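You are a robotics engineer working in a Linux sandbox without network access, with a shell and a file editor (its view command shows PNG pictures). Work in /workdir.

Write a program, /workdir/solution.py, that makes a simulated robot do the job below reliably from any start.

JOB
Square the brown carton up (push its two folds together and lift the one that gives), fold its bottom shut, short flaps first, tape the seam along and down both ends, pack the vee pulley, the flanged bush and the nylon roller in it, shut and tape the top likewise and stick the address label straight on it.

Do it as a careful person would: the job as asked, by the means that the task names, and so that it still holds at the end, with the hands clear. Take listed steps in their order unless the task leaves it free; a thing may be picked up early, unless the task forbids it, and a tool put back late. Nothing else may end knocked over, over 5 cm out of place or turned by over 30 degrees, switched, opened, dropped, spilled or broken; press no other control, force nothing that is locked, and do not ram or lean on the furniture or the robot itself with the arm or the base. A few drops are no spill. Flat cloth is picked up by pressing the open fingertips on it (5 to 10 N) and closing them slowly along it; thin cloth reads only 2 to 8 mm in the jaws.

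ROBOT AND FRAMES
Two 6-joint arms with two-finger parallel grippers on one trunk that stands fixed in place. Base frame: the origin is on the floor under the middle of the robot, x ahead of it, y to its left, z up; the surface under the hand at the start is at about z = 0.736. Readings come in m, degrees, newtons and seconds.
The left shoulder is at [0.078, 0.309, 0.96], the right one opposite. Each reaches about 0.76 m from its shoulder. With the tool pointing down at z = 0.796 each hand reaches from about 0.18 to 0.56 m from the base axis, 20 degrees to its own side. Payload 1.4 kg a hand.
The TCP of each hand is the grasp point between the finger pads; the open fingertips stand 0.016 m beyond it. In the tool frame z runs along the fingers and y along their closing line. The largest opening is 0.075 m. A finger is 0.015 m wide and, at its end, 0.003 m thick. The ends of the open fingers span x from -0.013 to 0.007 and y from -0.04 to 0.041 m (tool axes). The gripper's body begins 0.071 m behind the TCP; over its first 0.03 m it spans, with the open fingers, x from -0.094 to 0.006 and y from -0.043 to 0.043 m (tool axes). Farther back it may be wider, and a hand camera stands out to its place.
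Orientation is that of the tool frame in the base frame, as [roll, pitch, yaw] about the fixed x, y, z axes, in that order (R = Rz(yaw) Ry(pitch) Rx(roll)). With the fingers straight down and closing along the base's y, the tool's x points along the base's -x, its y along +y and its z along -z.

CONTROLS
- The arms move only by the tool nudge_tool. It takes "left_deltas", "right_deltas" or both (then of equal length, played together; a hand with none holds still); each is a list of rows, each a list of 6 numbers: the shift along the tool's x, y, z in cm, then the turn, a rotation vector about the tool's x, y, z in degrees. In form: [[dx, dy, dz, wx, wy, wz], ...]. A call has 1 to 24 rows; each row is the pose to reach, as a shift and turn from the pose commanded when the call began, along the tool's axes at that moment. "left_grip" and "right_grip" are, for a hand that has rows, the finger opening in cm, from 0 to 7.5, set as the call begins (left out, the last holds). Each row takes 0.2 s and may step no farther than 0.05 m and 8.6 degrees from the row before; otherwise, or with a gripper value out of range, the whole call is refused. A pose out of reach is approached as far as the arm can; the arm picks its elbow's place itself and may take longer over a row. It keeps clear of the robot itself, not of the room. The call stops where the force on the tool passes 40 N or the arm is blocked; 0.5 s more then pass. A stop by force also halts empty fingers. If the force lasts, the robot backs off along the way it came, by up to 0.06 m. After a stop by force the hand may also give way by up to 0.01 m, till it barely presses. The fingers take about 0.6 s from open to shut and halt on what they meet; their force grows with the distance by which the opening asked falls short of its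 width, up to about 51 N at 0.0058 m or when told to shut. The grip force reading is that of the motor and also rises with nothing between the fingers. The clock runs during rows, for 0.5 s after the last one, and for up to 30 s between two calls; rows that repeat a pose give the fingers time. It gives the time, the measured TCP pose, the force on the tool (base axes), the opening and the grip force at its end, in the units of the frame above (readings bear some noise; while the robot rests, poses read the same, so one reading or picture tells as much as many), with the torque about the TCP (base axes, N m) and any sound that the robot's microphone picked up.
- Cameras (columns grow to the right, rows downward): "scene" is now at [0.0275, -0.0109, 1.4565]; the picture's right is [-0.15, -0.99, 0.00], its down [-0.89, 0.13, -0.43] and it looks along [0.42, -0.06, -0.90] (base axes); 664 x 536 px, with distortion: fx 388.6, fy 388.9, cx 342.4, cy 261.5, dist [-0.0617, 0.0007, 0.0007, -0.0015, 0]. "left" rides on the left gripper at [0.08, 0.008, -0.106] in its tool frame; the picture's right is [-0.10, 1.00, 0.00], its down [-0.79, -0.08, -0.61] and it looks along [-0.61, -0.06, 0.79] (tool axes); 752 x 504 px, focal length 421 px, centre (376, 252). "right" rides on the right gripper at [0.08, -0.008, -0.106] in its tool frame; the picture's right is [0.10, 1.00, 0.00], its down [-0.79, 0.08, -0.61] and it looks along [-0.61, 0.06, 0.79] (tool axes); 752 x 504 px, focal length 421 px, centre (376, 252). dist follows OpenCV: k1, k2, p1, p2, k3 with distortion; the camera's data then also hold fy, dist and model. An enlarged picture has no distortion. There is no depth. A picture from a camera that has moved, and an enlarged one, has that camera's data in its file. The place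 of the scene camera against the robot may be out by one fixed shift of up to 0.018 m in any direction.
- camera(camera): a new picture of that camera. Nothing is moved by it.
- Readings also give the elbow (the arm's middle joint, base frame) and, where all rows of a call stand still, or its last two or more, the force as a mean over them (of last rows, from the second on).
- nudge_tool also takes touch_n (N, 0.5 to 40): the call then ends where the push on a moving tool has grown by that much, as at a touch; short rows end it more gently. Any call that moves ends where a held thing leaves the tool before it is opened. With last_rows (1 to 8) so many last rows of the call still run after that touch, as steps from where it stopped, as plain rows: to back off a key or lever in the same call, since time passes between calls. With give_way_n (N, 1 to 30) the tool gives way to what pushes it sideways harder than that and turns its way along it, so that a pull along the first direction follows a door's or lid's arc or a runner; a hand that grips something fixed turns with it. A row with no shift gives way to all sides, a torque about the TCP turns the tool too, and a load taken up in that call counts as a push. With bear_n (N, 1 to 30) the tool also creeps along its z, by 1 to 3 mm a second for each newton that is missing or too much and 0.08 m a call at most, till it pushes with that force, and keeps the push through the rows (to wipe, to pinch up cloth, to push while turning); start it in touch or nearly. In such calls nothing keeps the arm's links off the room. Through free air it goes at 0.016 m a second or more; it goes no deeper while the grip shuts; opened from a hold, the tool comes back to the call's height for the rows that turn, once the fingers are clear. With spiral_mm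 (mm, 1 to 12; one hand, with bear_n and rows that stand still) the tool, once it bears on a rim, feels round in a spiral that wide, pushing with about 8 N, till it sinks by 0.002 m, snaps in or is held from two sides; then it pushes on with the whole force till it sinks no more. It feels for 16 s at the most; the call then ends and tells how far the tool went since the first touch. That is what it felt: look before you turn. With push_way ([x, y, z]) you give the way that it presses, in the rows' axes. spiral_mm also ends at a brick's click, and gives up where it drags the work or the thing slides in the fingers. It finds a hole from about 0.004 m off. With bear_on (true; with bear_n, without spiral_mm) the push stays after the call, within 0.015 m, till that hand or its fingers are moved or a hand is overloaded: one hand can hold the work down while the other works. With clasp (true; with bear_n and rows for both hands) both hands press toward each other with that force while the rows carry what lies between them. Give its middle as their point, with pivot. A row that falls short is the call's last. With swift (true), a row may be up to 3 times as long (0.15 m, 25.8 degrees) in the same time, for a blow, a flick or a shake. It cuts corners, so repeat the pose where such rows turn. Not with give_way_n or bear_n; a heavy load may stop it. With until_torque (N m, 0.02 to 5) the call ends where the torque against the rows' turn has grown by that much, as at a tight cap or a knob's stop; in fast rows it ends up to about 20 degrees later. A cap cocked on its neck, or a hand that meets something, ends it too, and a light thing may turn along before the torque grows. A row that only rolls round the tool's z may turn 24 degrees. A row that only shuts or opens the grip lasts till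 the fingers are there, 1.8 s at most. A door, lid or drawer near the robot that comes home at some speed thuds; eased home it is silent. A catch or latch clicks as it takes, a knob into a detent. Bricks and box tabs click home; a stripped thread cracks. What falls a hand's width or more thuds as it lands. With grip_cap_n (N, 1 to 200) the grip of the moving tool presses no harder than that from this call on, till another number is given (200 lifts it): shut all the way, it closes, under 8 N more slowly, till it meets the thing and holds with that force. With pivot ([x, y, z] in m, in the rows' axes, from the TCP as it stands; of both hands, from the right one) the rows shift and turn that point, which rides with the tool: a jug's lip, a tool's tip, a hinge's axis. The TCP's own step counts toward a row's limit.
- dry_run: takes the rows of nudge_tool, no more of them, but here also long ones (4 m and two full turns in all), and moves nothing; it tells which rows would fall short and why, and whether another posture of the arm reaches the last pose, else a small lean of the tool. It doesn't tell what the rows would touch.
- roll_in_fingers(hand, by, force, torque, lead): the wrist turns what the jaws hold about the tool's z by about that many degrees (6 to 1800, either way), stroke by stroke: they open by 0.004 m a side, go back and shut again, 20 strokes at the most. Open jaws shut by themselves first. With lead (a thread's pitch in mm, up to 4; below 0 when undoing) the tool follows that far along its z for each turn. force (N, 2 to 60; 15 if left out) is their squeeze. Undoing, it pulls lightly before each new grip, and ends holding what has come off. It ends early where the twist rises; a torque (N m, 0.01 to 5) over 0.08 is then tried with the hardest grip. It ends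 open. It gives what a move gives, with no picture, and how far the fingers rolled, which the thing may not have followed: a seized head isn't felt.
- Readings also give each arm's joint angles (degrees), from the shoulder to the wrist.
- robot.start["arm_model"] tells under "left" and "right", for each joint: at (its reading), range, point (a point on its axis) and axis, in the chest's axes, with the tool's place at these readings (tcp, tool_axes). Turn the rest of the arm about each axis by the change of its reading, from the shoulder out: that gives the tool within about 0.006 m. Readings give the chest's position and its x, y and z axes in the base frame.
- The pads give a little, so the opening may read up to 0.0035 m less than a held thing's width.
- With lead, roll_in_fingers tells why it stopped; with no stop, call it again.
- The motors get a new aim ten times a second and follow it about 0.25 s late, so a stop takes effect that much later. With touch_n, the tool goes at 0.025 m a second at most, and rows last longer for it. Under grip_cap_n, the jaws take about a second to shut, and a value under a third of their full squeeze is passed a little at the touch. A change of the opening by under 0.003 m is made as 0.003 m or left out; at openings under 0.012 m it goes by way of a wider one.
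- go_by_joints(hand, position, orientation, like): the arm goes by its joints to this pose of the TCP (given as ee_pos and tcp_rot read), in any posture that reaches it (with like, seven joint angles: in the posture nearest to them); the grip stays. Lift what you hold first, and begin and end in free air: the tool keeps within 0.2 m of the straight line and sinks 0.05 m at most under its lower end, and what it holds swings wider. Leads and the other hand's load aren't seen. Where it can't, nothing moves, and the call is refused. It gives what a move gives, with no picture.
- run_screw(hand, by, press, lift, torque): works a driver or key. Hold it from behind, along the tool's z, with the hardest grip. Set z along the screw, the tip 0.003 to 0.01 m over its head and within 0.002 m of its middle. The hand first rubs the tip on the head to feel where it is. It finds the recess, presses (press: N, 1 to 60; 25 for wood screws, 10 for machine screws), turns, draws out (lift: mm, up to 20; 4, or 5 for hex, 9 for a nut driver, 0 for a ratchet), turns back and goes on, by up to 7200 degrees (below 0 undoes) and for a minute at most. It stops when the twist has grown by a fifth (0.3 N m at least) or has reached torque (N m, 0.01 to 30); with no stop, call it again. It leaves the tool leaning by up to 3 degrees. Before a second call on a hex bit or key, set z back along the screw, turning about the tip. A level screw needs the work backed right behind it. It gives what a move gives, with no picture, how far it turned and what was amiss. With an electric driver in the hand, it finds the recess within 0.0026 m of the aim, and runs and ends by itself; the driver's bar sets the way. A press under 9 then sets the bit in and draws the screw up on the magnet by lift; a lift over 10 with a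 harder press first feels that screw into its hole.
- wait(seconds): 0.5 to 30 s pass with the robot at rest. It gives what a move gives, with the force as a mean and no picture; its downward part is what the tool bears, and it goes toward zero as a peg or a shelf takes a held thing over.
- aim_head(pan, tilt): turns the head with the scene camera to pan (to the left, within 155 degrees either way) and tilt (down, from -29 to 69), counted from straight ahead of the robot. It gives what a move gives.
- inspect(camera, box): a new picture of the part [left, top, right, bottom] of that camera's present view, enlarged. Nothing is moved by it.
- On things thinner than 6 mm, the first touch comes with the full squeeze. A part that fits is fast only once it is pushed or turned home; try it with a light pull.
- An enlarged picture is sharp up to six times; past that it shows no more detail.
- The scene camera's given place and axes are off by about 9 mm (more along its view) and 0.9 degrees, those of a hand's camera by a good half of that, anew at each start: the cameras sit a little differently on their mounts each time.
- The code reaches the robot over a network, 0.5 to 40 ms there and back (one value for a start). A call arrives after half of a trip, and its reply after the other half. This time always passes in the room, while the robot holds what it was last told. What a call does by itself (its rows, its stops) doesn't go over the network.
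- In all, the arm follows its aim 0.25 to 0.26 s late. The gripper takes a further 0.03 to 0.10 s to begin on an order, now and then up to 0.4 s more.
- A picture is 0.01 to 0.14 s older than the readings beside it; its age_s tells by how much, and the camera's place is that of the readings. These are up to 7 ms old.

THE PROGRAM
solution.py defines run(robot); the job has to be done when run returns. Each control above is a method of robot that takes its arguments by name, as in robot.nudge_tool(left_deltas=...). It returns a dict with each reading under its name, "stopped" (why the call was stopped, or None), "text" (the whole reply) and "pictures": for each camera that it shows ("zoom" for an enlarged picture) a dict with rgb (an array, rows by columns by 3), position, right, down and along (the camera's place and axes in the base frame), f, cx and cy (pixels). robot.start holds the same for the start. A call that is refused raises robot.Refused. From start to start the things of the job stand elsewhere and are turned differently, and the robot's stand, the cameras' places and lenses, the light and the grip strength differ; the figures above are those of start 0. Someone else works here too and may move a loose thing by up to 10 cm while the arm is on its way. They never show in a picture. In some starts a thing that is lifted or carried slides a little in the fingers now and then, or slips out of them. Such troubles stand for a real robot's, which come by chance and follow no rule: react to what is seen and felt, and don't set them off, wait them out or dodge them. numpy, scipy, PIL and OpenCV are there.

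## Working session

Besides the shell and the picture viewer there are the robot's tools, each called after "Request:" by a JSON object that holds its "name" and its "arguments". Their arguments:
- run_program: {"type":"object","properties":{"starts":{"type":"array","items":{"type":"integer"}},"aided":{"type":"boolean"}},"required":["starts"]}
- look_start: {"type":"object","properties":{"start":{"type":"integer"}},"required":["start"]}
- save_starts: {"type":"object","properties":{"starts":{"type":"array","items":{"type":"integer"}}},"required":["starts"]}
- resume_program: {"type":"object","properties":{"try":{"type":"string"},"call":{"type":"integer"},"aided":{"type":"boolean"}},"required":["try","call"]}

Start 0 reads:
clock: 0.0
left_ee_pos: [0.2857, 0.4315, 1.0124]
left_tcp_rot: [179.1, -0.2, -179.8]
left_ft_force: [-0.4, -0.3, -0.4]
left_wrist_torque: [-0.01, 0.0, 0.01]
left_finger_gap: 0.075
left_gripper_force: 0.1
left_joint angles: [-25.6, 6.3, 0.0, 90.6, 83.0, 90.9, -25.3]
left_elbow: [0.1041, 0.321, 1.2221]
right_ee_pos: [0.2828, -0.1765, 1.0038]
right_tcp_rot: [179.3, 0.0, -179.9]
right_ft_force: [0.5, 0.8, 0.4]
right_wrist_torque: [-0.03, 0.01, -0.02]
right_finger_gap: 0.075
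right_gripper_force: 0.0
right_joint angles: [24.5, 4.7, 0.0, 94.3, 80.7, 89.4, 24.5]
right_elbow: [0.098, -0.2829, 1.2229]
chest position: [-0.0003, -0.0001, 0.9599]
chest axes: [[1.0, 0.0, 0.0], [0.0, 1.0, 0.0], [0.0, 0.0, 1.0]]
head pan, tilt: [-8.4, 64.7]
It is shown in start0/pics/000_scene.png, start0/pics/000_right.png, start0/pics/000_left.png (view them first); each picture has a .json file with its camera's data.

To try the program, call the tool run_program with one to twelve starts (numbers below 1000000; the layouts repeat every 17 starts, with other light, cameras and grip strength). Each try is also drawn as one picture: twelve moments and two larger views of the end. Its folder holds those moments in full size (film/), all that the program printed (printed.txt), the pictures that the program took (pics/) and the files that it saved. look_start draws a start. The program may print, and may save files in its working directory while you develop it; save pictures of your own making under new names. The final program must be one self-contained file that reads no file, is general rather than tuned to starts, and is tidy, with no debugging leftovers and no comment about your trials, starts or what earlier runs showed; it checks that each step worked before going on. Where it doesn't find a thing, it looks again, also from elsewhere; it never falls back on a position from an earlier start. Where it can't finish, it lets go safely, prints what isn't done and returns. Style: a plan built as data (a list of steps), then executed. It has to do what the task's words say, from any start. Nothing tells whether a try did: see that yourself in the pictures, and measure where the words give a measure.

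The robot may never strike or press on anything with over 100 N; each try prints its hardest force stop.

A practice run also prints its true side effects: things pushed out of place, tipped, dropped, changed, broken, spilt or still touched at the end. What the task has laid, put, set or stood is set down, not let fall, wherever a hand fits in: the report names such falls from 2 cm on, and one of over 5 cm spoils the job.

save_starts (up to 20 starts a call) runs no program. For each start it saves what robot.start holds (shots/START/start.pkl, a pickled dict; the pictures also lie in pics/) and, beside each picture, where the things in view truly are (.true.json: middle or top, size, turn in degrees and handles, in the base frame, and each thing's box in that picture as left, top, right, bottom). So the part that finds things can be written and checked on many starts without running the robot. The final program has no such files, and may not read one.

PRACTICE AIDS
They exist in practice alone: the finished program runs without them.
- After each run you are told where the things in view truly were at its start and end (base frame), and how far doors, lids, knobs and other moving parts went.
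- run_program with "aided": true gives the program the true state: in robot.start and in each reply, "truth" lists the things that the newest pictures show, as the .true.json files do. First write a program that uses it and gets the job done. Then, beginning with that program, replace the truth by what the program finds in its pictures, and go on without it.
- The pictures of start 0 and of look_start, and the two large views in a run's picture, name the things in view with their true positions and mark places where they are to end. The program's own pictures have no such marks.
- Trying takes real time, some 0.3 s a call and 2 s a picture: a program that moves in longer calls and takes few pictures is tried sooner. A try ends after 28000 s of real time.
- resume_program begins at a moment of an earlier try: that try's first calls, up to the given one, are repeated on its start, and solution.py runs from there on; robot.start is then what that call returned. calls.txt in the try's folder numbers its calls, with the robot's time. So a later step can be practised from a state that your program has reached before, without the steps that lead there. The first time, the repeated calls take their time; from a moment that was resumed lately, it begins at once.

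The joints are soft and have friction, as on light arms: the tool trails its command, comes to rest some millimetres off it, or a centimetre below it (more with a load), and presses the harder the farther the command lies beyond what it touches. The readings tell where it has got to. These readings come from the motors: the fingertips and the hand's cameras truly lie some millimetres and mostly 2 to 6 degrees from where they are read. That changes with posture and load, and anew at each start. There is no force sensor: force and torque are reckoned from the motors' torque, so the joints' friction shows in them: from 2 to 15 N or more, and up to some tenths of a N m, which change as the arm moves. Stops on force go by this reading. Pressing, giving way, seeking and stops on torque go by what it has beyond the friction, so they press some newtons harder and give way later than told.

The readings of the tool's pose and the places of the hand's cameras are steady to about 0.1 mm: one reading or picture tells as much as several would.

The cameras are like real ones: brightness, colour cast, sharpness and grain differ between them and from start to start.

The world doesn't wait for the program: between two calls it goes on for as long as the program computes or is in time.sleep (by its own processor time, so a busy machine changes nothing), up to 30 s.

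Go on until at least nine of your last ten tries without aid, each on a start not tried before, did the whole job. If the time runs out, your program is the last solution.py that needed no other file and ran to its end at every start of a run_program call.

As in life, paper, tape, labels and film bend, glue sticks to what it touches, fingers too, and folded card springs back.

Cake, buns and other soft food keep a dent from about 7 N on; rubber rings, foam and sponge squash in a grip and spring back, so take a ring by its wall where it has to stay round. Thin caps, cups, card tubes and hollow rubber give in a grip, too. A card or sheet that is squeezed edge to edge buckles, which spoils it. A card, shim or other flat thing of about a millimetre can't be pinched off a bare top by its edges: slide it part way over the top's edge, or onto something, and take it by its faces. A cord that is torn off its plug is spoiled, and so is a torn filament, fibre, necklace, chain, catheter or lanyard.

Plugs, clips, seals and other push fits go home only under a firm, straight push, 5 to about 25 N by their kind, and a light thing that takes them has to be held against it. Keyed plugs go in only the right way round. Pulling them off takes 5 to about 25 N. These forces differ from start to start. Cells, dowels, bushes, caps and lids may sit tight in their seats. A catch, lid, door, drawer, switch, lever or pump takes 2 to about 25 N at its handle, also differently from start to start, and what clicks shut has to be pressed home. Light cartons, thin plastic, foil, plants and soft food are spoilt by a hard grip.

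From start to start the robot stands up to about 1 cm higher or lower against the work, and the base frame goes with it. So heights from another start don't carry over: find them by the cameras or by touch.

```bash
cd /workdir && ls -laR . | head -50 && cat start0/pics/*.json && nproc && free -g
```

```text
.:
total 16
drwxr-xr-x  4 agent agent 4096 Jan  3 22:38 .
drwxr-xr-x 22 root  root  4096 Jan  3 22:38 ..
drwxr-xr-x  2 agent agent 4096 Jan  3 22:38 pics
drwxr-xr-x  3 agent agent 4096 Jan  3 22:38 start0

./pics:
total 8
drwxr-xr-x 2 agent agent 4096 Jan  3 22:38 .
drwxr-xr-x 4 agent agent 4096 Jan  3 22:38 ..

./start0:
total 12
drwxr-xr-x 3 agent agent 4096 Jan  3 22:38 .
drwxr-xr-x 4 agent agent 4096 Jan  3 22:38 ..
drwxr-xr-x 2 agent agent 4096 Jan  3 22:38 pics

./start0/pics:
total 1440
drwxr-xr-x 2 agent agent   4096 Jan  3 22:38 .
drwxr-xr-x 3 agent agent   4096 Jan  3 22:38 ..
-rw-r--r-- 1 agent agent    198 Jan  1  1970 000_left.json
-rw-r--r-- 1 agent agent 442793 Jan  1  1970 000_left.png
-rw-r--r-- 1 agent agent    197 Jan  1  1970 000_right.json
-rw-r--r-- 1 agent agent 532998 Jan  1  1970 000_right.png
-rw-r--r-- 1 agent agent    279 Jan  1  1970 000_scene.json
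-rw-r--r-- 1 agent agent 471013 Jan  1  1970 000_scene.png
{"position": [0.205, 0.4379, 1.1204], "right": [0.0927, 0.9956, 0.0142], "down": [0.7886, -0.0821, 0.6094], "along": [0.6079, -0.0453, -0.7927], "f": 420.8, "cx": 376.0, "cy": 252.0, "age_s": 0.041}{"position": [0.2026, -0.1851, 1.1102], "right": [-0.0992, 0.9951, 0.0105], "down": [0.786, 0.0719, 0.614], "along": [0.6103, 0.0692, -0.7892], "f": 420.8, "cx": 376.0, "cy": 252.0, "age_s": 0.016}{"position": [0.0275, -0.0109, 1.4565], "right": [-0.1463, -0.9892, 0.0], "down": [-0.8944, 0.1322, -0.4273], "along": [0.4228, -0.0625, -0.9041], "f": 388.6, "cx": 342.4, "cy": 261.5, "fy": 388.9, "dist": [-0.0617, 0.0007, 0.0007, -0.0015, 0], "model": "radial", "age_s": 0.031}2
               total        used        free      shared  buff/cache   available
Mem:               3           0           3           0           0           3
Swap:              0           0           0
```

View /workdir/start0/pics/000_scene.png

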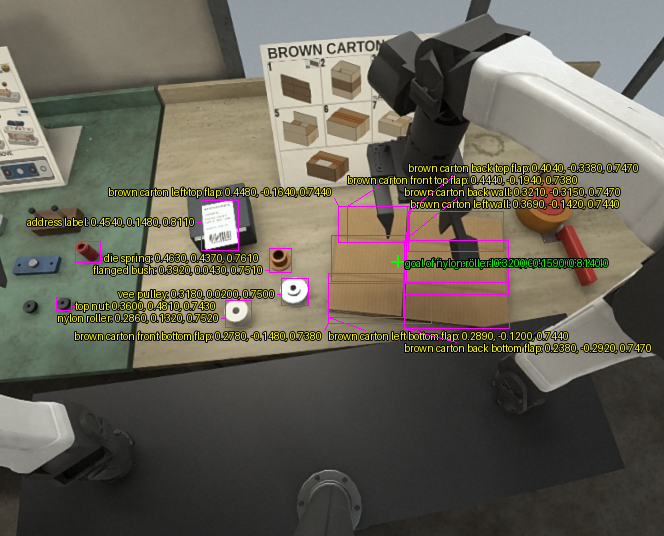

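View /workdir/start0/pics/000_right.png

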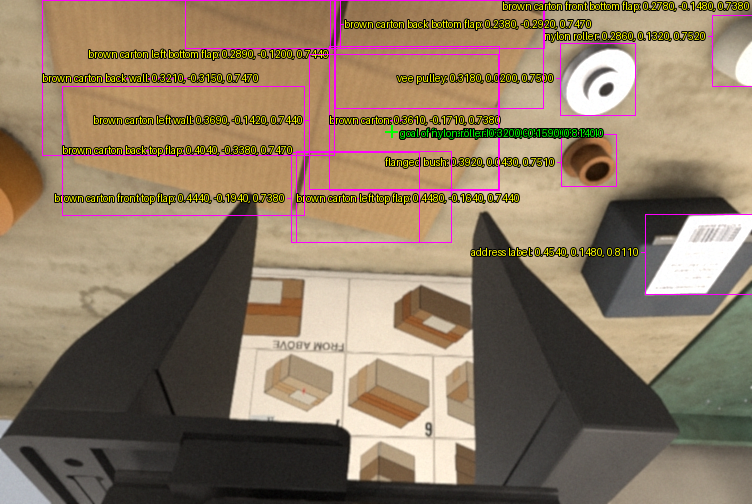

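View /workdir/start0/pics/000_left.png

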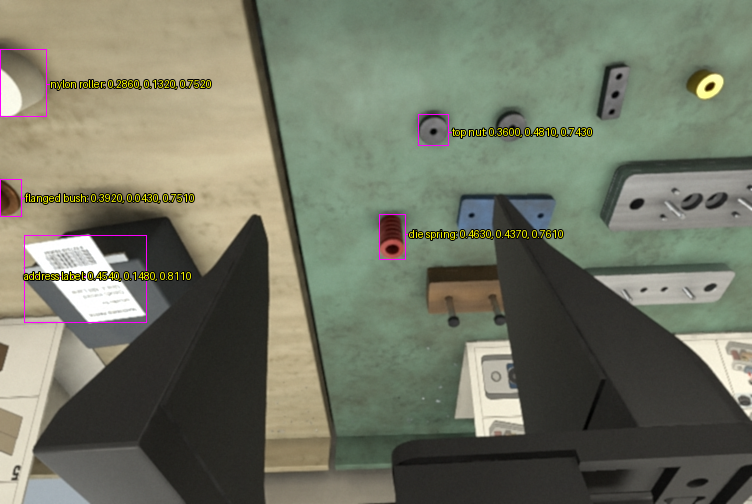

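Request:
{"name": "save_starts", "arguments": {"starts": [0,1,2,3,4,5,6,7,8,9,10,11,12,13,14,15,16]}}

```text
shots/0: start.pkl, pics/000_scene.true.json, pics/000_right.true.json, pics/000_left.true.json
shots/1: start.pkl, pics/000_scene.true.json, pics/000_right.true.json, pics/000_left.true.json
shots/2: start.pkl, pics/000_scene.true.json, pics/000_right.true.json, pics/000_left.true.json
shots/3: start.pkl, pics/000_scene.true.json, pics/000_right.true.json, pics/000_left.true.json
shots/4: start.pkl, pics/000_scene.true.json, pics/000_right.true.json, pics/000_left.true.json
shots/5: start.pkl, pics/000_scene.true.json, pics/000_right.true.json, pics/000_left.true.json
shots/6: start.pkl, pics/000_scene.true.json, pics/000_right.true.json, pics/000_left.true.json
shots/7: start.pkl, pics/000_scene.true.json, pics/000_right.true.json, pics/000_left.true.json
shots/8: start.pkl, pics/000_scene.true.json, pics/000_right.true.json, pics/000_left.true.json
shots/9: start.pkl, pics/000_scene.true.json, pics/000_right.true.json, pics/000_left.true.json
shots/10: start.pkl, pics/000_scene.true.json, pics/000_right.true.json, pics/000_left.true.json
shots/11: start.pkl, pics/000_scene.true.json, pics/000_right.true.json, pics/000_left.true.json
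shots/12: start.pkl, pics/000_scene.true.json, pics/000_right.true.json, pics/000_left.true.json
shots/13: start.pkl, pics/000_scene.true.json, pics/000_right.true.json, pics/000_left.true.json
shots/14: start.pkl, pics/000_scene.true.json, pics/000_right.true.json, pics/000_left.true.json
shots/15: start.pkl, pics/000_scene.true.json, pics/000_right.true.json, pics/000_left.true.json
shots/16: start.pkl, pics/000_scene.true.json, pics/000_right.true.json, pics/000_left.true.json
```

```bash
cd /workdir && ls shots/0 shots/0/pics && cat shots/0/pics/000_scene.true.json && python3 -c "
import pickle
d=pickle.load(open('shots/0/start.pkl','rb'))
for k,v in d.items():
    if k=='pictures':
        for c,p in v.items(): print(c,{kk:(vv if kk!='rgb' else vv.shape) for kk,vv in p.items()})
    else: print(k,':',v)
"; python3 --version; pip list 2>/dev/null
```

```text
shots/0:
pics
start.pkl

shots/0/pics:
000_left.json
000_left.png
000_left.true.json
000_right.json
000_right.png
000_right.true.json
000_scene.json
000_scene.png
000_scene.true.json
{"time_s": 0.0, "things": [{"name": "brown carton", "centre": [0.361, -0.171, 0.738], "size": [0.21, 0.096, 0.004], "yaw": -105.0, "tilt": 0, "foot_top_z": [0.736, 0.739]}, {"name": "vee pulley", "centre": [0.318, 0.02, 0.75], "size": [0.054, 0.054, 0.028], "yaw": -1.0, "tilt": 0, "foot_top_z": [0.736, 0.764], "box": [281, 278, 308, 305]}, {"name": "brown carton inside", "top": [0.32, -0.159, 0.814], "size": [0.198, 0.138], "yaw": -105.0}, {"name": "flanged bush", "centre": [0.392, 0.043, 0.751], "size": [0.046, 0.046, 0.03], "yaw": -118.0, "tilt": 0, "foot_top_z": [0.736, 0.766], "box": [269, 248, 291, 272]}, {"name": "nylon roller", "centre": [0.286, 0.132, 0.752], "size": [0.044, 0.044, 0.032], "yaw": 162.0, "tilt": 0, "foot_top_z":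 [0.736, 0.768], "box": [225, 300, 251, 327]}, {"name": "address label", "centre": [0.454, 0.148, 0.811], "size": [0.062, 0.1, 0.0], "yaw": -85.0, "tilt": 0, "foot_top_z": [0.81, 0.812], "box": [201, 200, 238, 250]}, {"name": "brown carton left bottom flap", "centre": [0.289, -0.12, 0.744], "handles": [[0.254, -0.135, 0.745]], "moves": "turns", "axis": [-0.27, -0.96, 0.03], "pivot": [0.326, -0.13, 0.744], "now": 0.0, "shut_open": [90.0, 0.0], "box": [328, 273, 403, 317]}, {"name": "brown carton front bottom flap", "centre": [0.278, -0.148, 0.738], "handles": [[0.258, -0.107, 0.738]], "moves": "turns", "axis": [0.27, 0.96, 0.0], "pivot": [0.314, -0.158, 0.738], "now": 0.0, "shut_open": [90.0, 0.0], "box": [328, 283, 431, 323]}, {"name": "brown carton left wall", "centre": [0.369, -0.142, 0.744], "moves": "turns", "axis": [-0.96, 0.27, 0.0], "pivot": [0.349, -0.214, 0.745], "now": 2.0, "shut_open": [90.0, 0.0], "box": [331, 235, 406, 281]}, {"name": "top nut", "centre": [0.36, 0.481, 0.743], "size": [0.026, 0.026, 0.014], "yaw": 87.0, "tilt": 0, "foot_top_z": [0.736, 0.75], "box": [56, 297, 71, 310]}, {"name": "brown carton back bottom flap", "centre": [0.238, -0.292, 0.747], "handles": [[0.2, -0.317, 0.747]], "moves": "turns", "axis": [-0.27, -0.96, 0.0], "pivot": [0.274, -0.302, 0.747], "now": 0.0, "shut_open": [90.0, 0.0], "box": [404, 282, 509, 328]}, {"name": "brown carton back wall", "centre": [0.321, -0.315, 0.747], "moves": "turns", "axis": [-0.96, 0.27, 0.0], "pivot": [0.293, -0.416, 0.745], "now": 178.0, "shut_open": [90.0, 0.0], "box": [404, 240, 508, 294]}, {"name": "die spring", "centre": [0.463, 0.437, 0.761], "size": [0.025, 0.025, 0.05], "yaw": -93.0, "tilt": 0, "foot_top_z": [0.736, 0.786], "box": [75, 241, 100, 262]}, {"name": "brown carton left top flap",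 "centre": [0.448, -0.164, 0.744], "handles": [[0.477, -0.171, 0.744]], "moves": "turns", "axis": [0.27, 0.96, -0.03], "pivot": [0.411, -0.153, 0.744], "now": 0.0, "shut_open": [90.0, 0.0], "box": [338, 206, 407, 242]}, {"name": "brown carton front top flap", "centre": [0.444, -0.194, 0.738], "handles": [[0.473, -0.202, 0.738]], "moves": "turns", "axis": [-0.27, -0.96, 0.0], "pivot": [0.407, -0.183, 0.738], "now": 0.0, "shut_open": [90.0, 0.0], "box": [347, 206, 409, 242]}, {"name": "brown carton back top flap", "centre": [0.404, -0.338, 0.747], "handles": [[0.433, -0.346, 0.747]], "moves": "turns", "axis": [0.27, 0.96, 0.0], "pivot": [0.367, -0.328, 0.747], "now": 0.0, "shut_open": [90.0, 0.0], "box": [408, 211, 503, 251]}]}stopped : None
text : clock: 0.0
left_ee_pos: [0.2857, 0.4315, 1.0124]
left_tcp_rot: [179.1, -0.2, -179.8]
left_ft_force: [-0.4, -0.3, -0.4]
left_wrist_torque: [-0.01, 0.0, 0.01]
left_finger_gap: 0.075
left_gripper_force: 0.1
left_joint angles: [-25.6, 6.3, 0.0, 90.6, 83.0, 90.9, -25.3]
left_elbow: [0.1041, 0.321, 1.2221]
right_ee_pos: [0.2828, -0.1765, 1.0038]
right_tcp_rot: [179.3, 0.0, -179.9]
right_ft_force: [0.5, 0.8, 0.4]
right_wrist_torque: [-0.03, 0.01, -0.02]
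right_finger_gap: 0.075
right_gripper_force: 0.0
right_joint angles: [24.5, 4.7, 0.0, 94.3, 80.7, 89.4, 24.5]
right_elbow: [0.098, -0.2829, 1.2229]
chest position: [-0.0003, -0.0001, 0.9599]
chest axes: [[1.0, 0.0, 0.0], [0.0, 1.0, 0.0], [0.0, 0.0, 1.0]]
head pan, tilt: [-8.4, 64.7]
clock : 0.0
left_ee_pos : [0.2857, 0.4315, 1.0124]
left_tcp_rot : [179.1, -0.2, -179.8]
left_ft_force : [-0.4, -0.3, -0.4]
left_wrist_torque : [-0.01, 0.0, 0.01]
left_finger_gap : 0.075
left_gripper_force : 0.1
left_joint angles : [-25.6, 6.3, 0.0, 90.6, 83.0, 90.9, -25.3]
left_elbow : [0.1041, 0.321, 1.2221]
right_ee_pos : [0.2828, -0.1765, 1.0038]
right_tcp_rot : [179.3, 0.0, -179.9]
right_ft_force : [0.5, 0.8, 0.4]
right_wrist_torque : [-0.03, 0.01, -0.02]
right_finger_gap : 0.075
right_gripper_force : 0.0
right_joint angles : [24.5, 4.7, 0.0, 94.3, 80.7, 89.4, 24.5]
right_elbow : [0.098, -0.2829, 1.2229]
chest position : [-0.0003, -0.0001, 0.9599]
chest axes : [[1.0, 0.0, 0.0], [0.0, 1.0, 0.0], [0.0, 0.0, 1.0]]
head pan, tilt : [-8.4, 64.7]
scene {'position': array([ 0.0275, -0.0109,  1.4565]), 'right': array([-0.1463, -0.9892,  0.    ]), 'down': array([-0.8944,  0.1322, -0.4273]), 'along': array([ 0.4228, -0.0625, -0.9041]), 'f': 388.6, 'cx': 342.4, 'cy': 261.5, 'fy': 388.9, 'dist': array([-0.0617,  0.0007,  0.0007, -0.0015,  0.    ]), 'model': 'radial', 'age_s': 0.031, 'rgb': (536, 664, 3)}
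right {'position': array([ 0.2026, -0.1851,  1.1102]), 'right': array([-0.0992,  0.9951,  0.0105]), 'down': array([0.786 , 0.0719, 0.614 ]), 'along': array([ 0.6103,  0.0692, -0.7892]), 'f': 420.8, 'cx': 376.0, 'cy': 252.0, 'age_s': 0.016, 'rgb': (504, 752, 3)}
left {'position': array([0.205 , 0.4379, 1.1204]), 'right': array([0.0927, 0.9956, 0.0142]), 'down': array([ 0.7886, -0.0821,  0.6094]), 'along': array([ 0.6079, -0.0453, -0.7927]), 'f': 420.8, 'cx': 376.0, 'cy': 252.0, 'age_s': 0.041, 'rgb': (504, 752, 3)}
arm_model : {'left': {'at': [-25.58, 6.26, 0.0, 90.61, 82.95, 90.86, -25.34], 'range': [[-148.0, 173.0], [-88.0, 118.0], [0.0, 0.0], [2.0, 175.0], [-88.0, 88.0], [2.0, 178.0], [-118.0, 118.0]], 'point': [[0.06, 0.3, -0.0409], [0.0781, 0.3086, 0.0], [0.0781, 0.3086, 0.0], [0.104, 0.321, 0.2624], [0.3299, 0.4292, 0.2927], [0.3657, 0.4463, 0.2188], [0.33, 0.4298, 0.1834]], 'axis': [[0.0, 0.0, -1.0], [-0.4318, 0.902, 0.0], [0.0, 0.0, 0.0], [-0.4318, 0.902, 0.0], [-0.4318, 0.902, 0.0], [0.902, 0.4318, 0.0032], [0.0036, -0.015, 0.9999]], 'slides': [False, False, False, False, False, False, False], 'tcp': [0.2855, 0.4316, 0.0526], 'tool_axes': [[-1.0, -0.0043, 0.0035], [-0.0042, 0.9999, 0.015], [-0.0036, 0.015, -0.9999]]}, 'right': {'at': [24.52, 4.68, 0.0, 94.32, 80.73, 89.4, 24.46], 'range': [[-148.0, 173.0], [-88.0, 118.0], [0.0, 0.0], [2.0, 175.0], [-88.0, 88.0], [2.0, 178.0], [-118.0, 118.0]], 'point': [[0.06, -0.3, -0.0409], [0.0782, -0.2917, 0.0], [0.0782, -0.2917, 0.0], [0.0978, -0.2827, 0.2631], [0.3265, -0.1784, 0.2841], [0.3627, -0.1619, 0.2103], [0.3268, -0.1779, 0.1748]], 'axis': [[0.0, 0.0, 1.0], [-0.415, 0.9098, 0.0], [0.0, 0.0, 0.0], [-0.415, 0.9098, 0.0], [-0.415, 0.9098, 0.0], [-0.9098, -0.415, -0.0049], [0.0001, 0.0115, -0.9999]], 'slides': [False,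 False, False, False, False, False, False], 'tcp': [0.2828, -0.1764, 0.0438], 'tool_axes': [[-1.0, -0.0011, -0.0001], [-0.0011, 0.9999, 0.0115], [0.0001, 0.0115, -0.9999]]}}
Python 3.13.15
```

```bash
cd /workdir && mkdir -p my && python3 -c "
from PIL import Image
ims=[Image.open(f'shots/{i}/pics/000_scene.png') for i in range(17)]
print([im.size for im in ims])
for g in range(3):
    W=Image.new('RGB',(664*3,536*2))
    for j,im in enumerate(ims[g*6:g*6+6]):
        W.paste(im,((j%3)*664,(j//3)*536))
    W.save(f'my/sheet{g}.png')
"
```

```text
[(664, 536), (664, 536), (664, 536), (664, 536), (664, 536), (664, 536), (664, 536), (664, 536), (664, 536), (664, 536), (664, 536), (664, 536), (664, 536), (664, 536), (664, 536), (664, 536), (664, 536)]
```

View /workdir/my/sheet0.png

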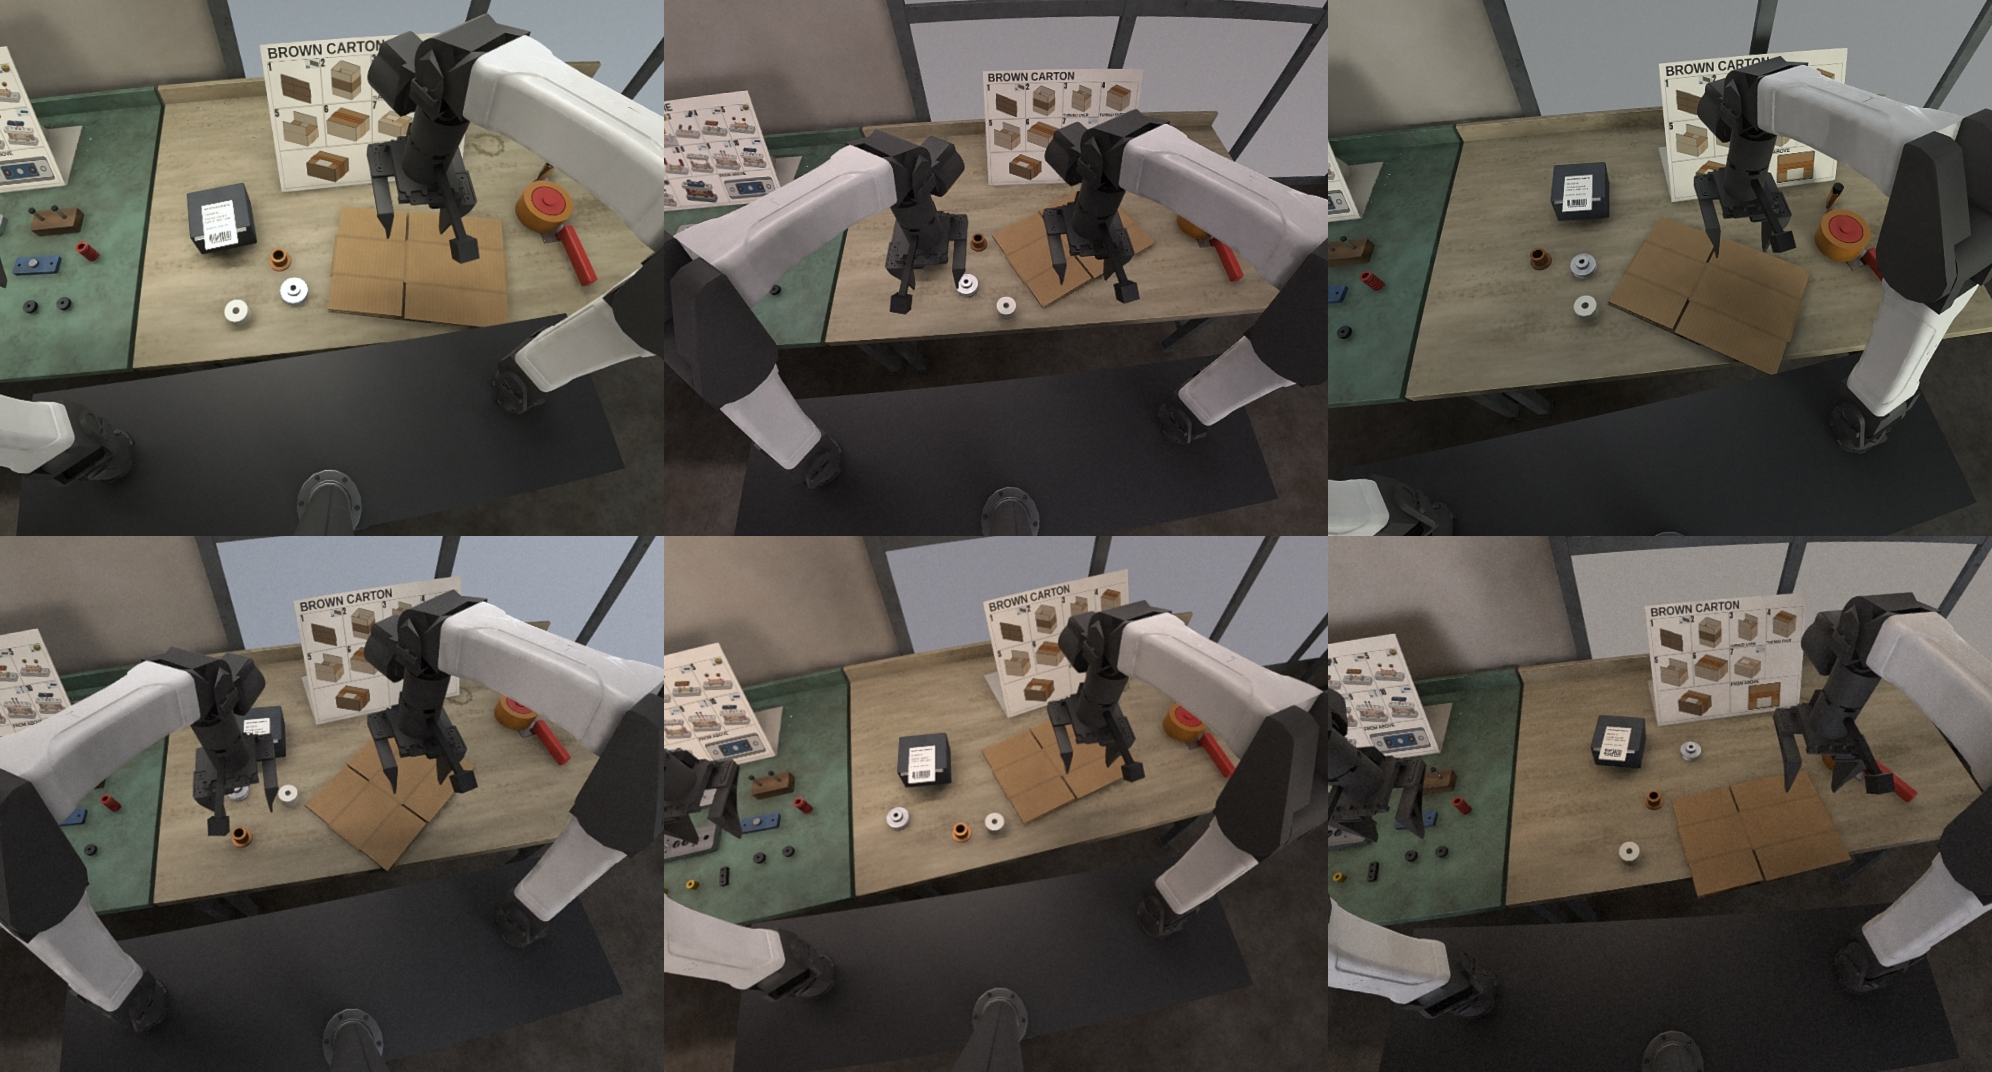

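View /workdir/my/sheet1.png

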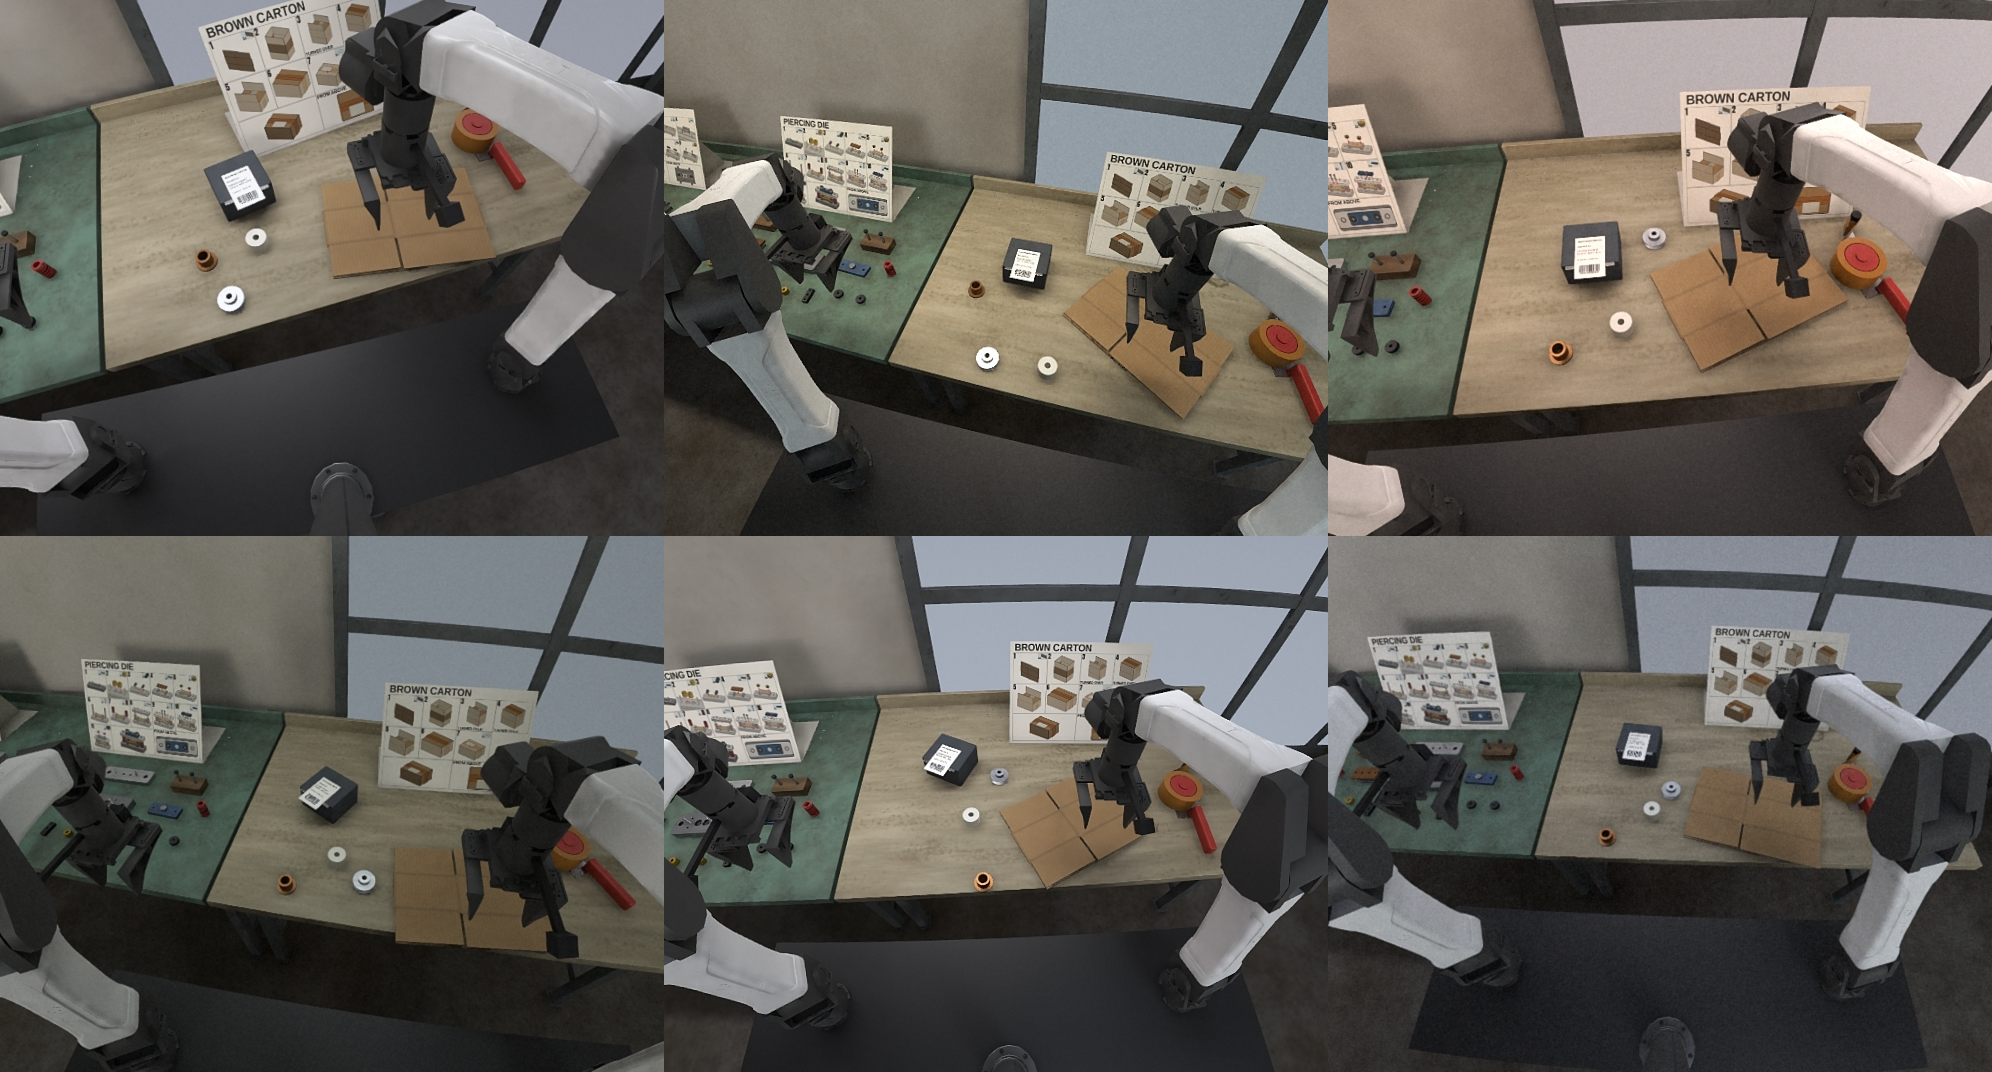

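View /workdir/my/sheet2.png

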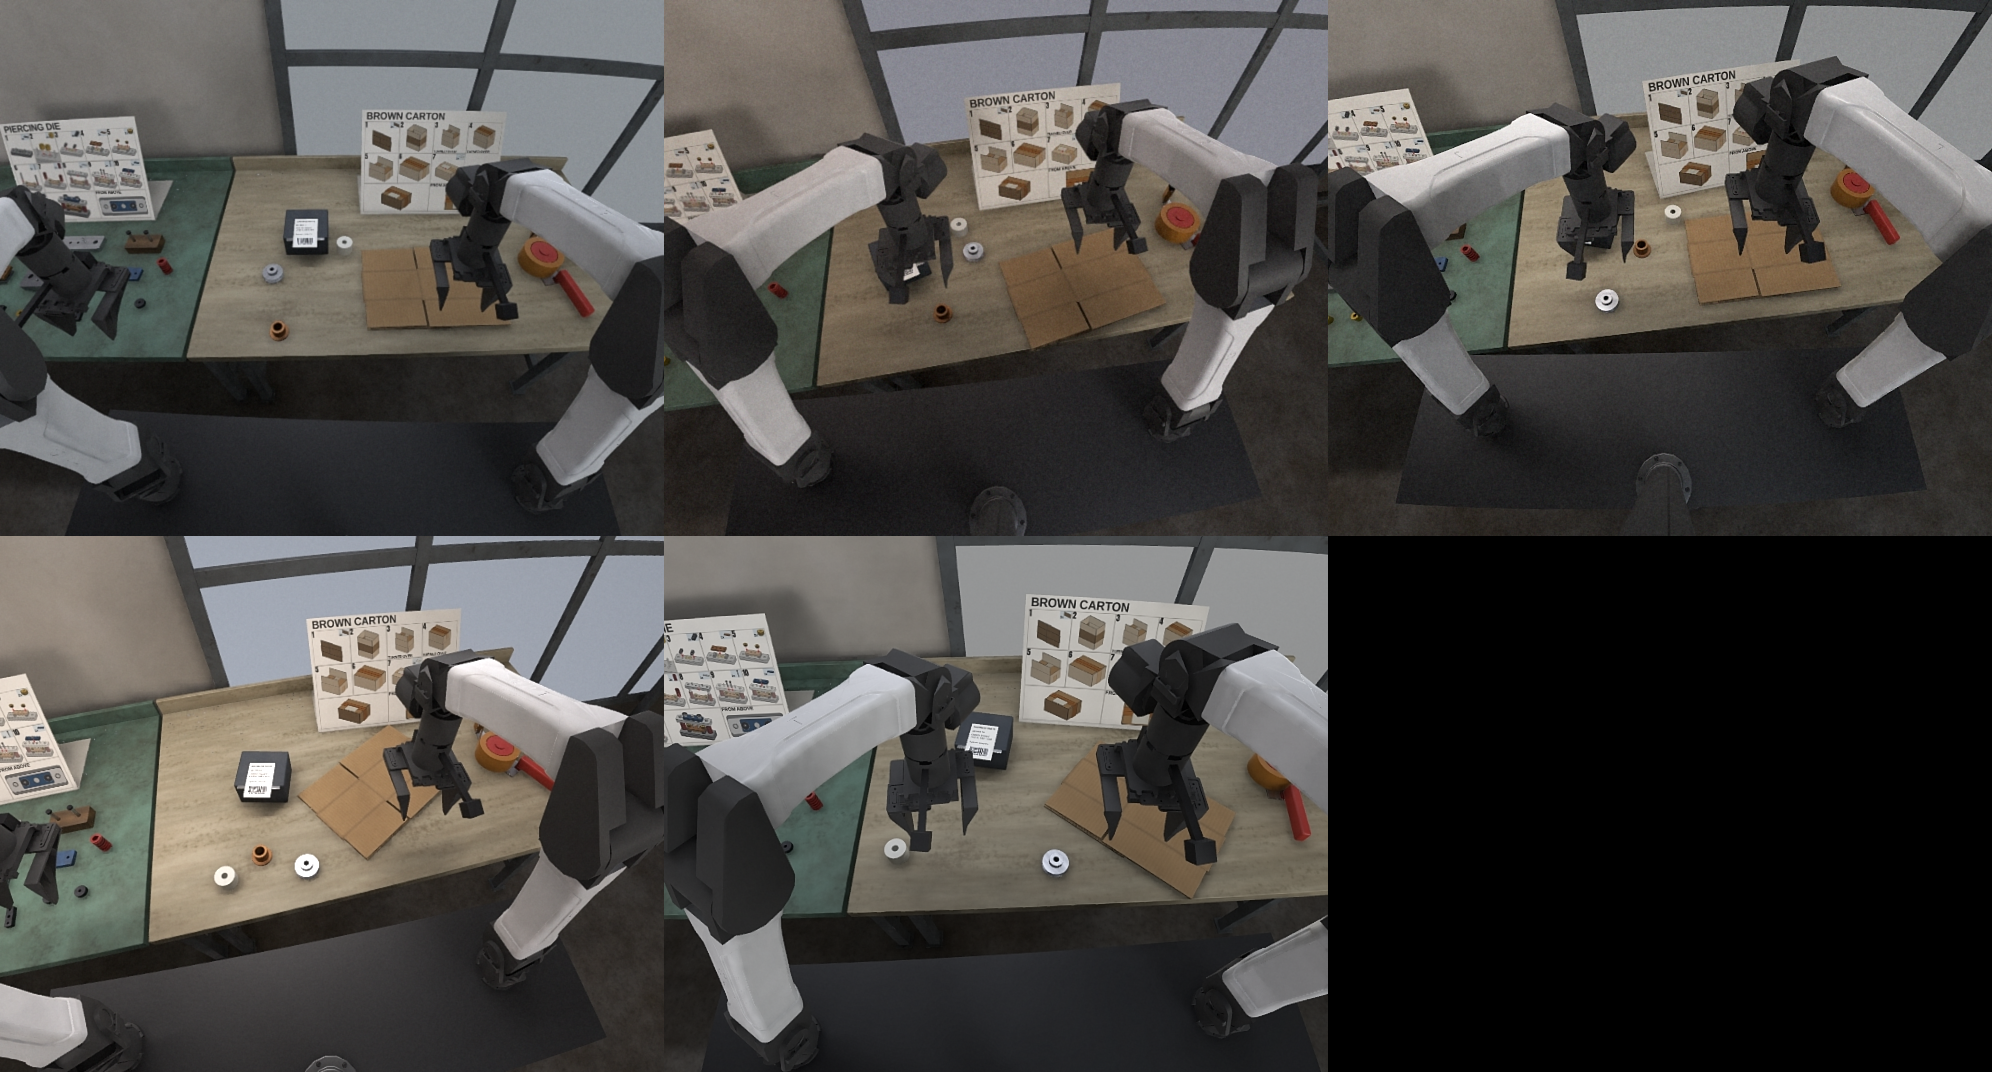

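```bash
cd /workdir && python3 -c "
import json,glob,pickle
names={}
for s in range(17):
    T={}
    for c in ['scene','left','right']:
        for t in json.load(open(f'shots/{s}/pics/000_{c}.true.json'))['things']:
            T.setdefault(t['name'],t)
    for n,t in T.items(): names.setdefault(n,[]).append((s,t))
print({n:len(v) for n,v in names.items()})
for n in names:
    if n in ('brown carton','address label','vee pulley','flanged bush','nylon roller') or 'tape' in n or 'knife' in n or 'print' in n:
        print(n)
        for s,t in names[n]: print('  ',s,t.get('centre',t.get('top')),t.get('size'),t.get('yaw'),t.get('foot_top_z'),t.get('handles',''))
"; python3 -c "
import importlib
for m in ['numpy','scipy','cv2','PIL','mujoco','matplotlib','torch','sklearn','numba','skimage']:
    try: print(m,importlib.import_module(m).__version__)
    except Exception as e: print(m,'no')
"; which gcc g++ cc
```

```text
{'brown carton': 13, 'vee pulley': 17, 'brown carton inside': 17, 'flanged bush': 17, 'nylon roller': 17, 'address label': 17, 'brown carton left bottom flap': 17, 'brown carton front bottom flap': 17, 'brown carton left wall': 17, 'top nut': 13, 'brown carton back bottom flap': 17, 'brown carton back wall': 17, 'die spring': 15, 'brown carton left top flap': 14, 'brown carton front top flap': 13, 'brown carton back top flap': 12, 'label feeder': 5, 'red tape gun': 2, 'strip guide': 7, 'backing plate': 5, 'headed punch': 2}
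brown carton
   0 [0.361, -0.171, 0.738] [0.21, 0.096, 0.004] -105.0 [0.736, 0.739] 
   1 [0.49, -0.159, 0.75] [0.21, 0.096, 0.004] -65.0 [0.748, 0.752] 
   3 [0.385, -0.142, 0.735] [0.21, 0.096, 0.004] -52.0 [0.733, 0.736] 
   4 [0.47, -0.172, 0.749] [0.21, 0.096, 0.004] -72.0 [0.747, 0.751] 
   6 [0.444, -0.187, 0.744] [0.21, 0.096, 0.004] -96.0 [0.742, 0.745] 
   8 [0.426, -0.151, 0.747] [0.21, 0.096, 0.004] -70.0 [0.745, 0.749] 
   9 [0.456, -0.157, 0.741] [0.21, 0.096, 0.004] -87.0 [0.739, 0.743] 
   10 [0.444, -0.143, 0.751] [0.21, 0.096, 0.004] -64.0 [0.749, 0.752] 
   11 [0.49, -0.152, 0.734] [0.21, 0.096, 0.004] -104.0 [0.733, 0.736] 
   12 [0.52, -0.141, 0.752] [0.21, 0.096, 0.004] -87.0 [0.75, 0.753] 
   13 [0.385, -0.176, 0.742] [0.21, 0.096, 0.004] -78.0 [0.74, 0.744] 
   14 [0.435, -0.175, 0.739] [0.21, 0.096, 0.004] -84.0 [0.738, 0.741] 
   15 [0.494, -0.17, 0.75] [0.21, 0.096, 0.004] -57.0 [0.749, 0.752] 
vee pulley
   0 [0.318, 0.02, 0.75] [0.054, 0.054, 0.028] -1.0 [0.736, 0.764] 
   1 [0.414, 0.057, 0.762] [0.054, 0.054, 0.028] 175.0 [0.748, 0.776] 
   2 [0.494, 0.066, 0.756] [0.054, 0.054, 0.028] 146.0 [0.742, 0.77] 
   3 [0.491, 0.166, 0.747] [0.054, 0.054, 0.028] -12.0 [0.733, 0.761] 
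   4 [0.386, 0.186, 0.761] [0.054, 0.054, 0.028] 57.0 [0.747, 0.775] 
   5 [0.61, -0.086, 0.749] [0.054, 0.054, 0.028] -20.0 [0.735, 0.763] 
   6 [0.332, 0.139, 0.756] [0.054, 0.054, 0.028] -128.0 [0.742, 0.77] 
   7 [0.346, 0.145, 0.746] [0.054, 0.054, 0.028] -86.0 [0.732, 0.76] 
   8 [0.6, -0.032, 0.759] [0.054, 0.054, 0.028] -5.0 [0.745, 0.773] 
   9 [0.459, 0.02, 0.753] [0.054, 0.054, 0.028] -88.0 [0.739, 0.767] 
   10 [0.631, -0.001, 0.763] [0.054, 0.054, 0.028] 40.0 [0.749, 0.777] 
   11 [0.536, 0.012, 0.747] [0.054, 0.054, 0.028] -84.0 [0.733, 0.761] 
   12 [0.545, 0.205, 0.764] [0.054, 0.054, 0.028] -44.0 [0.75, 0.778] 
   13 [0.522, 0.014, 0.754] [0.054, 0.054, 0.028] -162.0 [0.74, 0.768] 
   14 [0.313, 0.13, 0.752] [0.054, 0.054, 0.028] -100.0 [0.738, 0.766] 
   15 [0.344, -0.015, 0.763] [0.054, 0.054, 0.028] 47.0 [0.749, 0.777] 
   16 [0.353, -0.112, 0.76] [0.054, 0.054, 0.028] -144.0 [0.746, 0.774] 
flanged bush
   0 [0.392, 0.043, 0.751] [0.046, 0.046, 0.03] -118.0 [0.736, 0.766] 
   1 [0.535, 0.022, 0.763] [0.046, 0.046, 0.03] -169.0 [0.748, 0.778] 
   2 [0.532, 0.156, 0.757] [0.046, 0.046, 0.03] 103.0 [0.742, 0.772] 
   3 [0.367, 0.164, 0.748] [0.046, 0.046, 0.03] -21.0 [0.733, 0.763] 
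   4 [0.326, 0.038, 0.762] [0.046, 0.046, 0.03] -100.0 [0.747, 0.777] 
   5 [0.465, 0.014, 0.75] [0.046, 0.046, 0.03] 117.0 [0.735, 0.765] 
   6 [0.434, 0.184, 0.757] [0.046, 0.046, 0.03] 146.0 [0.742, 0.772] 
   7 [0.533, 0.226, 0.747] [0.046, 0.046, 0.03] 23.0 [0.732, 0.762] 
   8 [0.339, 0.172, 0.76] [0.046, 0.046, 0.03] -66.0 [0.745, 0.775] 
   9 [0.425, 0.202, 0.754] [0.046, 0.046, 0.03] 24.0 [0.739, 0.769] 
   10 [0.31, 0.046, 0.764] [0.046, 0.046, 0.03] 29.0 [0.749, 0.779] 
   11 [0.382, 0.175, 0.748] [0.046, 0.046, 0.03] -149.0 [0.733, 0.763] 
   12 [0.379, 0.166, 0.765] [0.046, 0.046, 0.03] -139.0 [0.75, 0.78] 
   13 [0.355, 0.097, 0.755] [0.046, 0.046, 0.03] 72.0 [0.74, 0.77] 
   14 [0.455, 0.051, 0.753] [0.046, 0.046, 0.03] 112.0 [0.738, 0.768] 
   15 [0.392, 0.083, 0.764] [0.046, 0.046, 0.03] 37.0 [0.749, 0.779] 
   16 [0.542, 0.141, 0.761] [0.046, 0.046, 0.03] 5.0 [0.746, 0.776] 
nylon roller
   0 [0.286, 0.132, 0.752] [0.044, 0.044, 0.032] 162.0 [0.736, 0.768] 
   1 [0.341, -0.032, 0.764] [0.044, 0.044, 0.032] 177.0 [0.748, 0.78] 
   2 [0.389, 0.07, 0.758] [0.044, 0.044, 0.032] -55.0 [0.742, 0.774] 
   3 [0.445, 0.047, 0.749] [0.044, 0.044, 0.032] -92.0 [0.733, 0.765] 
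   4 [0.331, -0.042, 0.763] [0.044, 0.044, 0.032] -72.0 [0.747, 0.779] 
   5 [0.327, 0.071, 0.751] [0.044, 0.044, 0.032] 84.0 [0.735, 0.767] 
   6 [0.451, 0.069, 0.758] [0.044, 0.044, 0.032] -34.0 [0.742, 0.774] 
   7 [0.35, 0.004, 0.748] [0.044, 0.044, 0.032] 23.0 [0.732, 0.764] 
   8 [0.383, 0.05, 0.761] [0.044, 0.044, 0.032] 35.0 [0.745, 0.777] 
   9 [0.511, 0.093, 0.755] [0.044, 0.044, 0.032] -66.0 [0.739, 0.771] 
   10 [0.485, 0.077, 0.765] [0.044, 0.044, 0.032] -112.0 [0.749, 0.781] 
   11 [0.461, 0.062, 0.749] [0.044, 0.044, 0.032] 162.0 [0.733, 0.765] 
   12 [0.642, 0.016, 0.766] [0.044, 0.044, 0.032] 109.0 [0.75, 0.782] 
   13 [0.602, 0.048, 0.756] [0.044, 0.044, 0.032] -131.0 [0.74, 0.772] 
   14 [0.555, -0.031, 0.754] [0.044, 0.044, 0.032] 145.0 [0.738, 0.77] 
   15 [0.347, 0.16, 0.765] [0.044, 0.044, 0.032] 145.0 [0.749, 0.781] 
   16 [0.394, 0.21, 0.762] [0.044, 0.044, 0.032] 155.0 [0.746, 0.778] 
address label
   0 [0.454, 0.148, 0.811] [0.062, 0.1, 0.0] -85.0 [0.81, 0.812] 
   1 [0.506, 0.164, 0.823] [0.062, 0.1, 0.0] -95.0 [0.822, 0.824] 
   2 [0.642, 0.051, 0.817] [0.062, 0.1, 0.0] -98.0 [0.816, 0.818] 
   3 [0.592, 0.098, 0.808] [0.062, 0.1, 0.0] -95.0 [0.807, 0.809] 
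   4 [0.488, 0.109, 0.822] [0.062, 0.1, 0.0] -93.0 [0.821, 0.823] 
   5 [0.592, 0.102, 0.81] [0.062, 0.1, 0.0] -99.0 [0.81, 0.811] 
   6 [0.555, 0.074, 0.817] [0.062, 0.1, 0.0] -75.0 [0.816, 0.818] 
   7 [0.595, 0.102, 0.807] [0.062, 0.1, 0.0] -92.0 [0.807, 0.808] 
   8 [0.515, 0.105, 0.82] [0.062, 0.1, 0.0] -89.0 [0.82, 0.821] 
   9 [0.669, 0.163, 0.815] [0.062, 0.1, 0.0] -121.0 [0.814, 0.815] 
   10 [0.642, 0.157, 0.824] [0.062, 0.1, 0.0] -117.0 [0.823, 0.825] 
   11 [0.643, 0.116, 0.808] [0.062, 0.1, 0.0] -96.0 [0.807, 0.808] 
   12 [0.635, 0.12, 0.825] [0.062, 0.1, 0.0] -87.0 [0.824, 0.826] 
   13 [0.466, 0.186, 0.815] [0.062, 0.1, 0.0] -70.0 [0.814, 0.816] 
   14 [0.486, 0.188, 0.813] [0.062, 0.1, 0.0] -100.0 [0.812, 0.814] 
   15 [0.556, 0.063, 0.824] [0.062, 0.1, 0.0] -102.0 [0.823, 0.825] 
   16 [0.629, 0.028, 0.821] [0.062, 0.1, 0.0] -103.0 [0.82, 0.822] 
red tape gun
   2 [0.4, -0.515, 0.771] [0.307, 0.125, 0.058] 11.0 [0.742, 0.8] [[0.312, -0.55, 0.771]]
   13 [0.513, -0.578, 0.769] [0.307, 0.125, 0.058] 17.0 [0.74, 0.798] [[0.429, -0.623, 0.769]]
numpy 2.3.5
scipy 1.16.1
cv2 4.12.0
PIL 12.3.0
mujoco 3.10.0
matplotlib no
torch no
sklearn no
numba no
skimage nowhich: no gcc in (/usr/local/sbin:/usr/local/bin:/usr/sbin:/usr/bin:/sbin:/bin)
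which: no g++ in (/usr/local/sbin:/usr/local/bin:/usr/sbin:/usr/bin:/sbin:/bin)
which: no cc in (/usr/local/sbin:/usr/local/bin:/usr/sbin:/usr/bin:/sbin:/bin)
```

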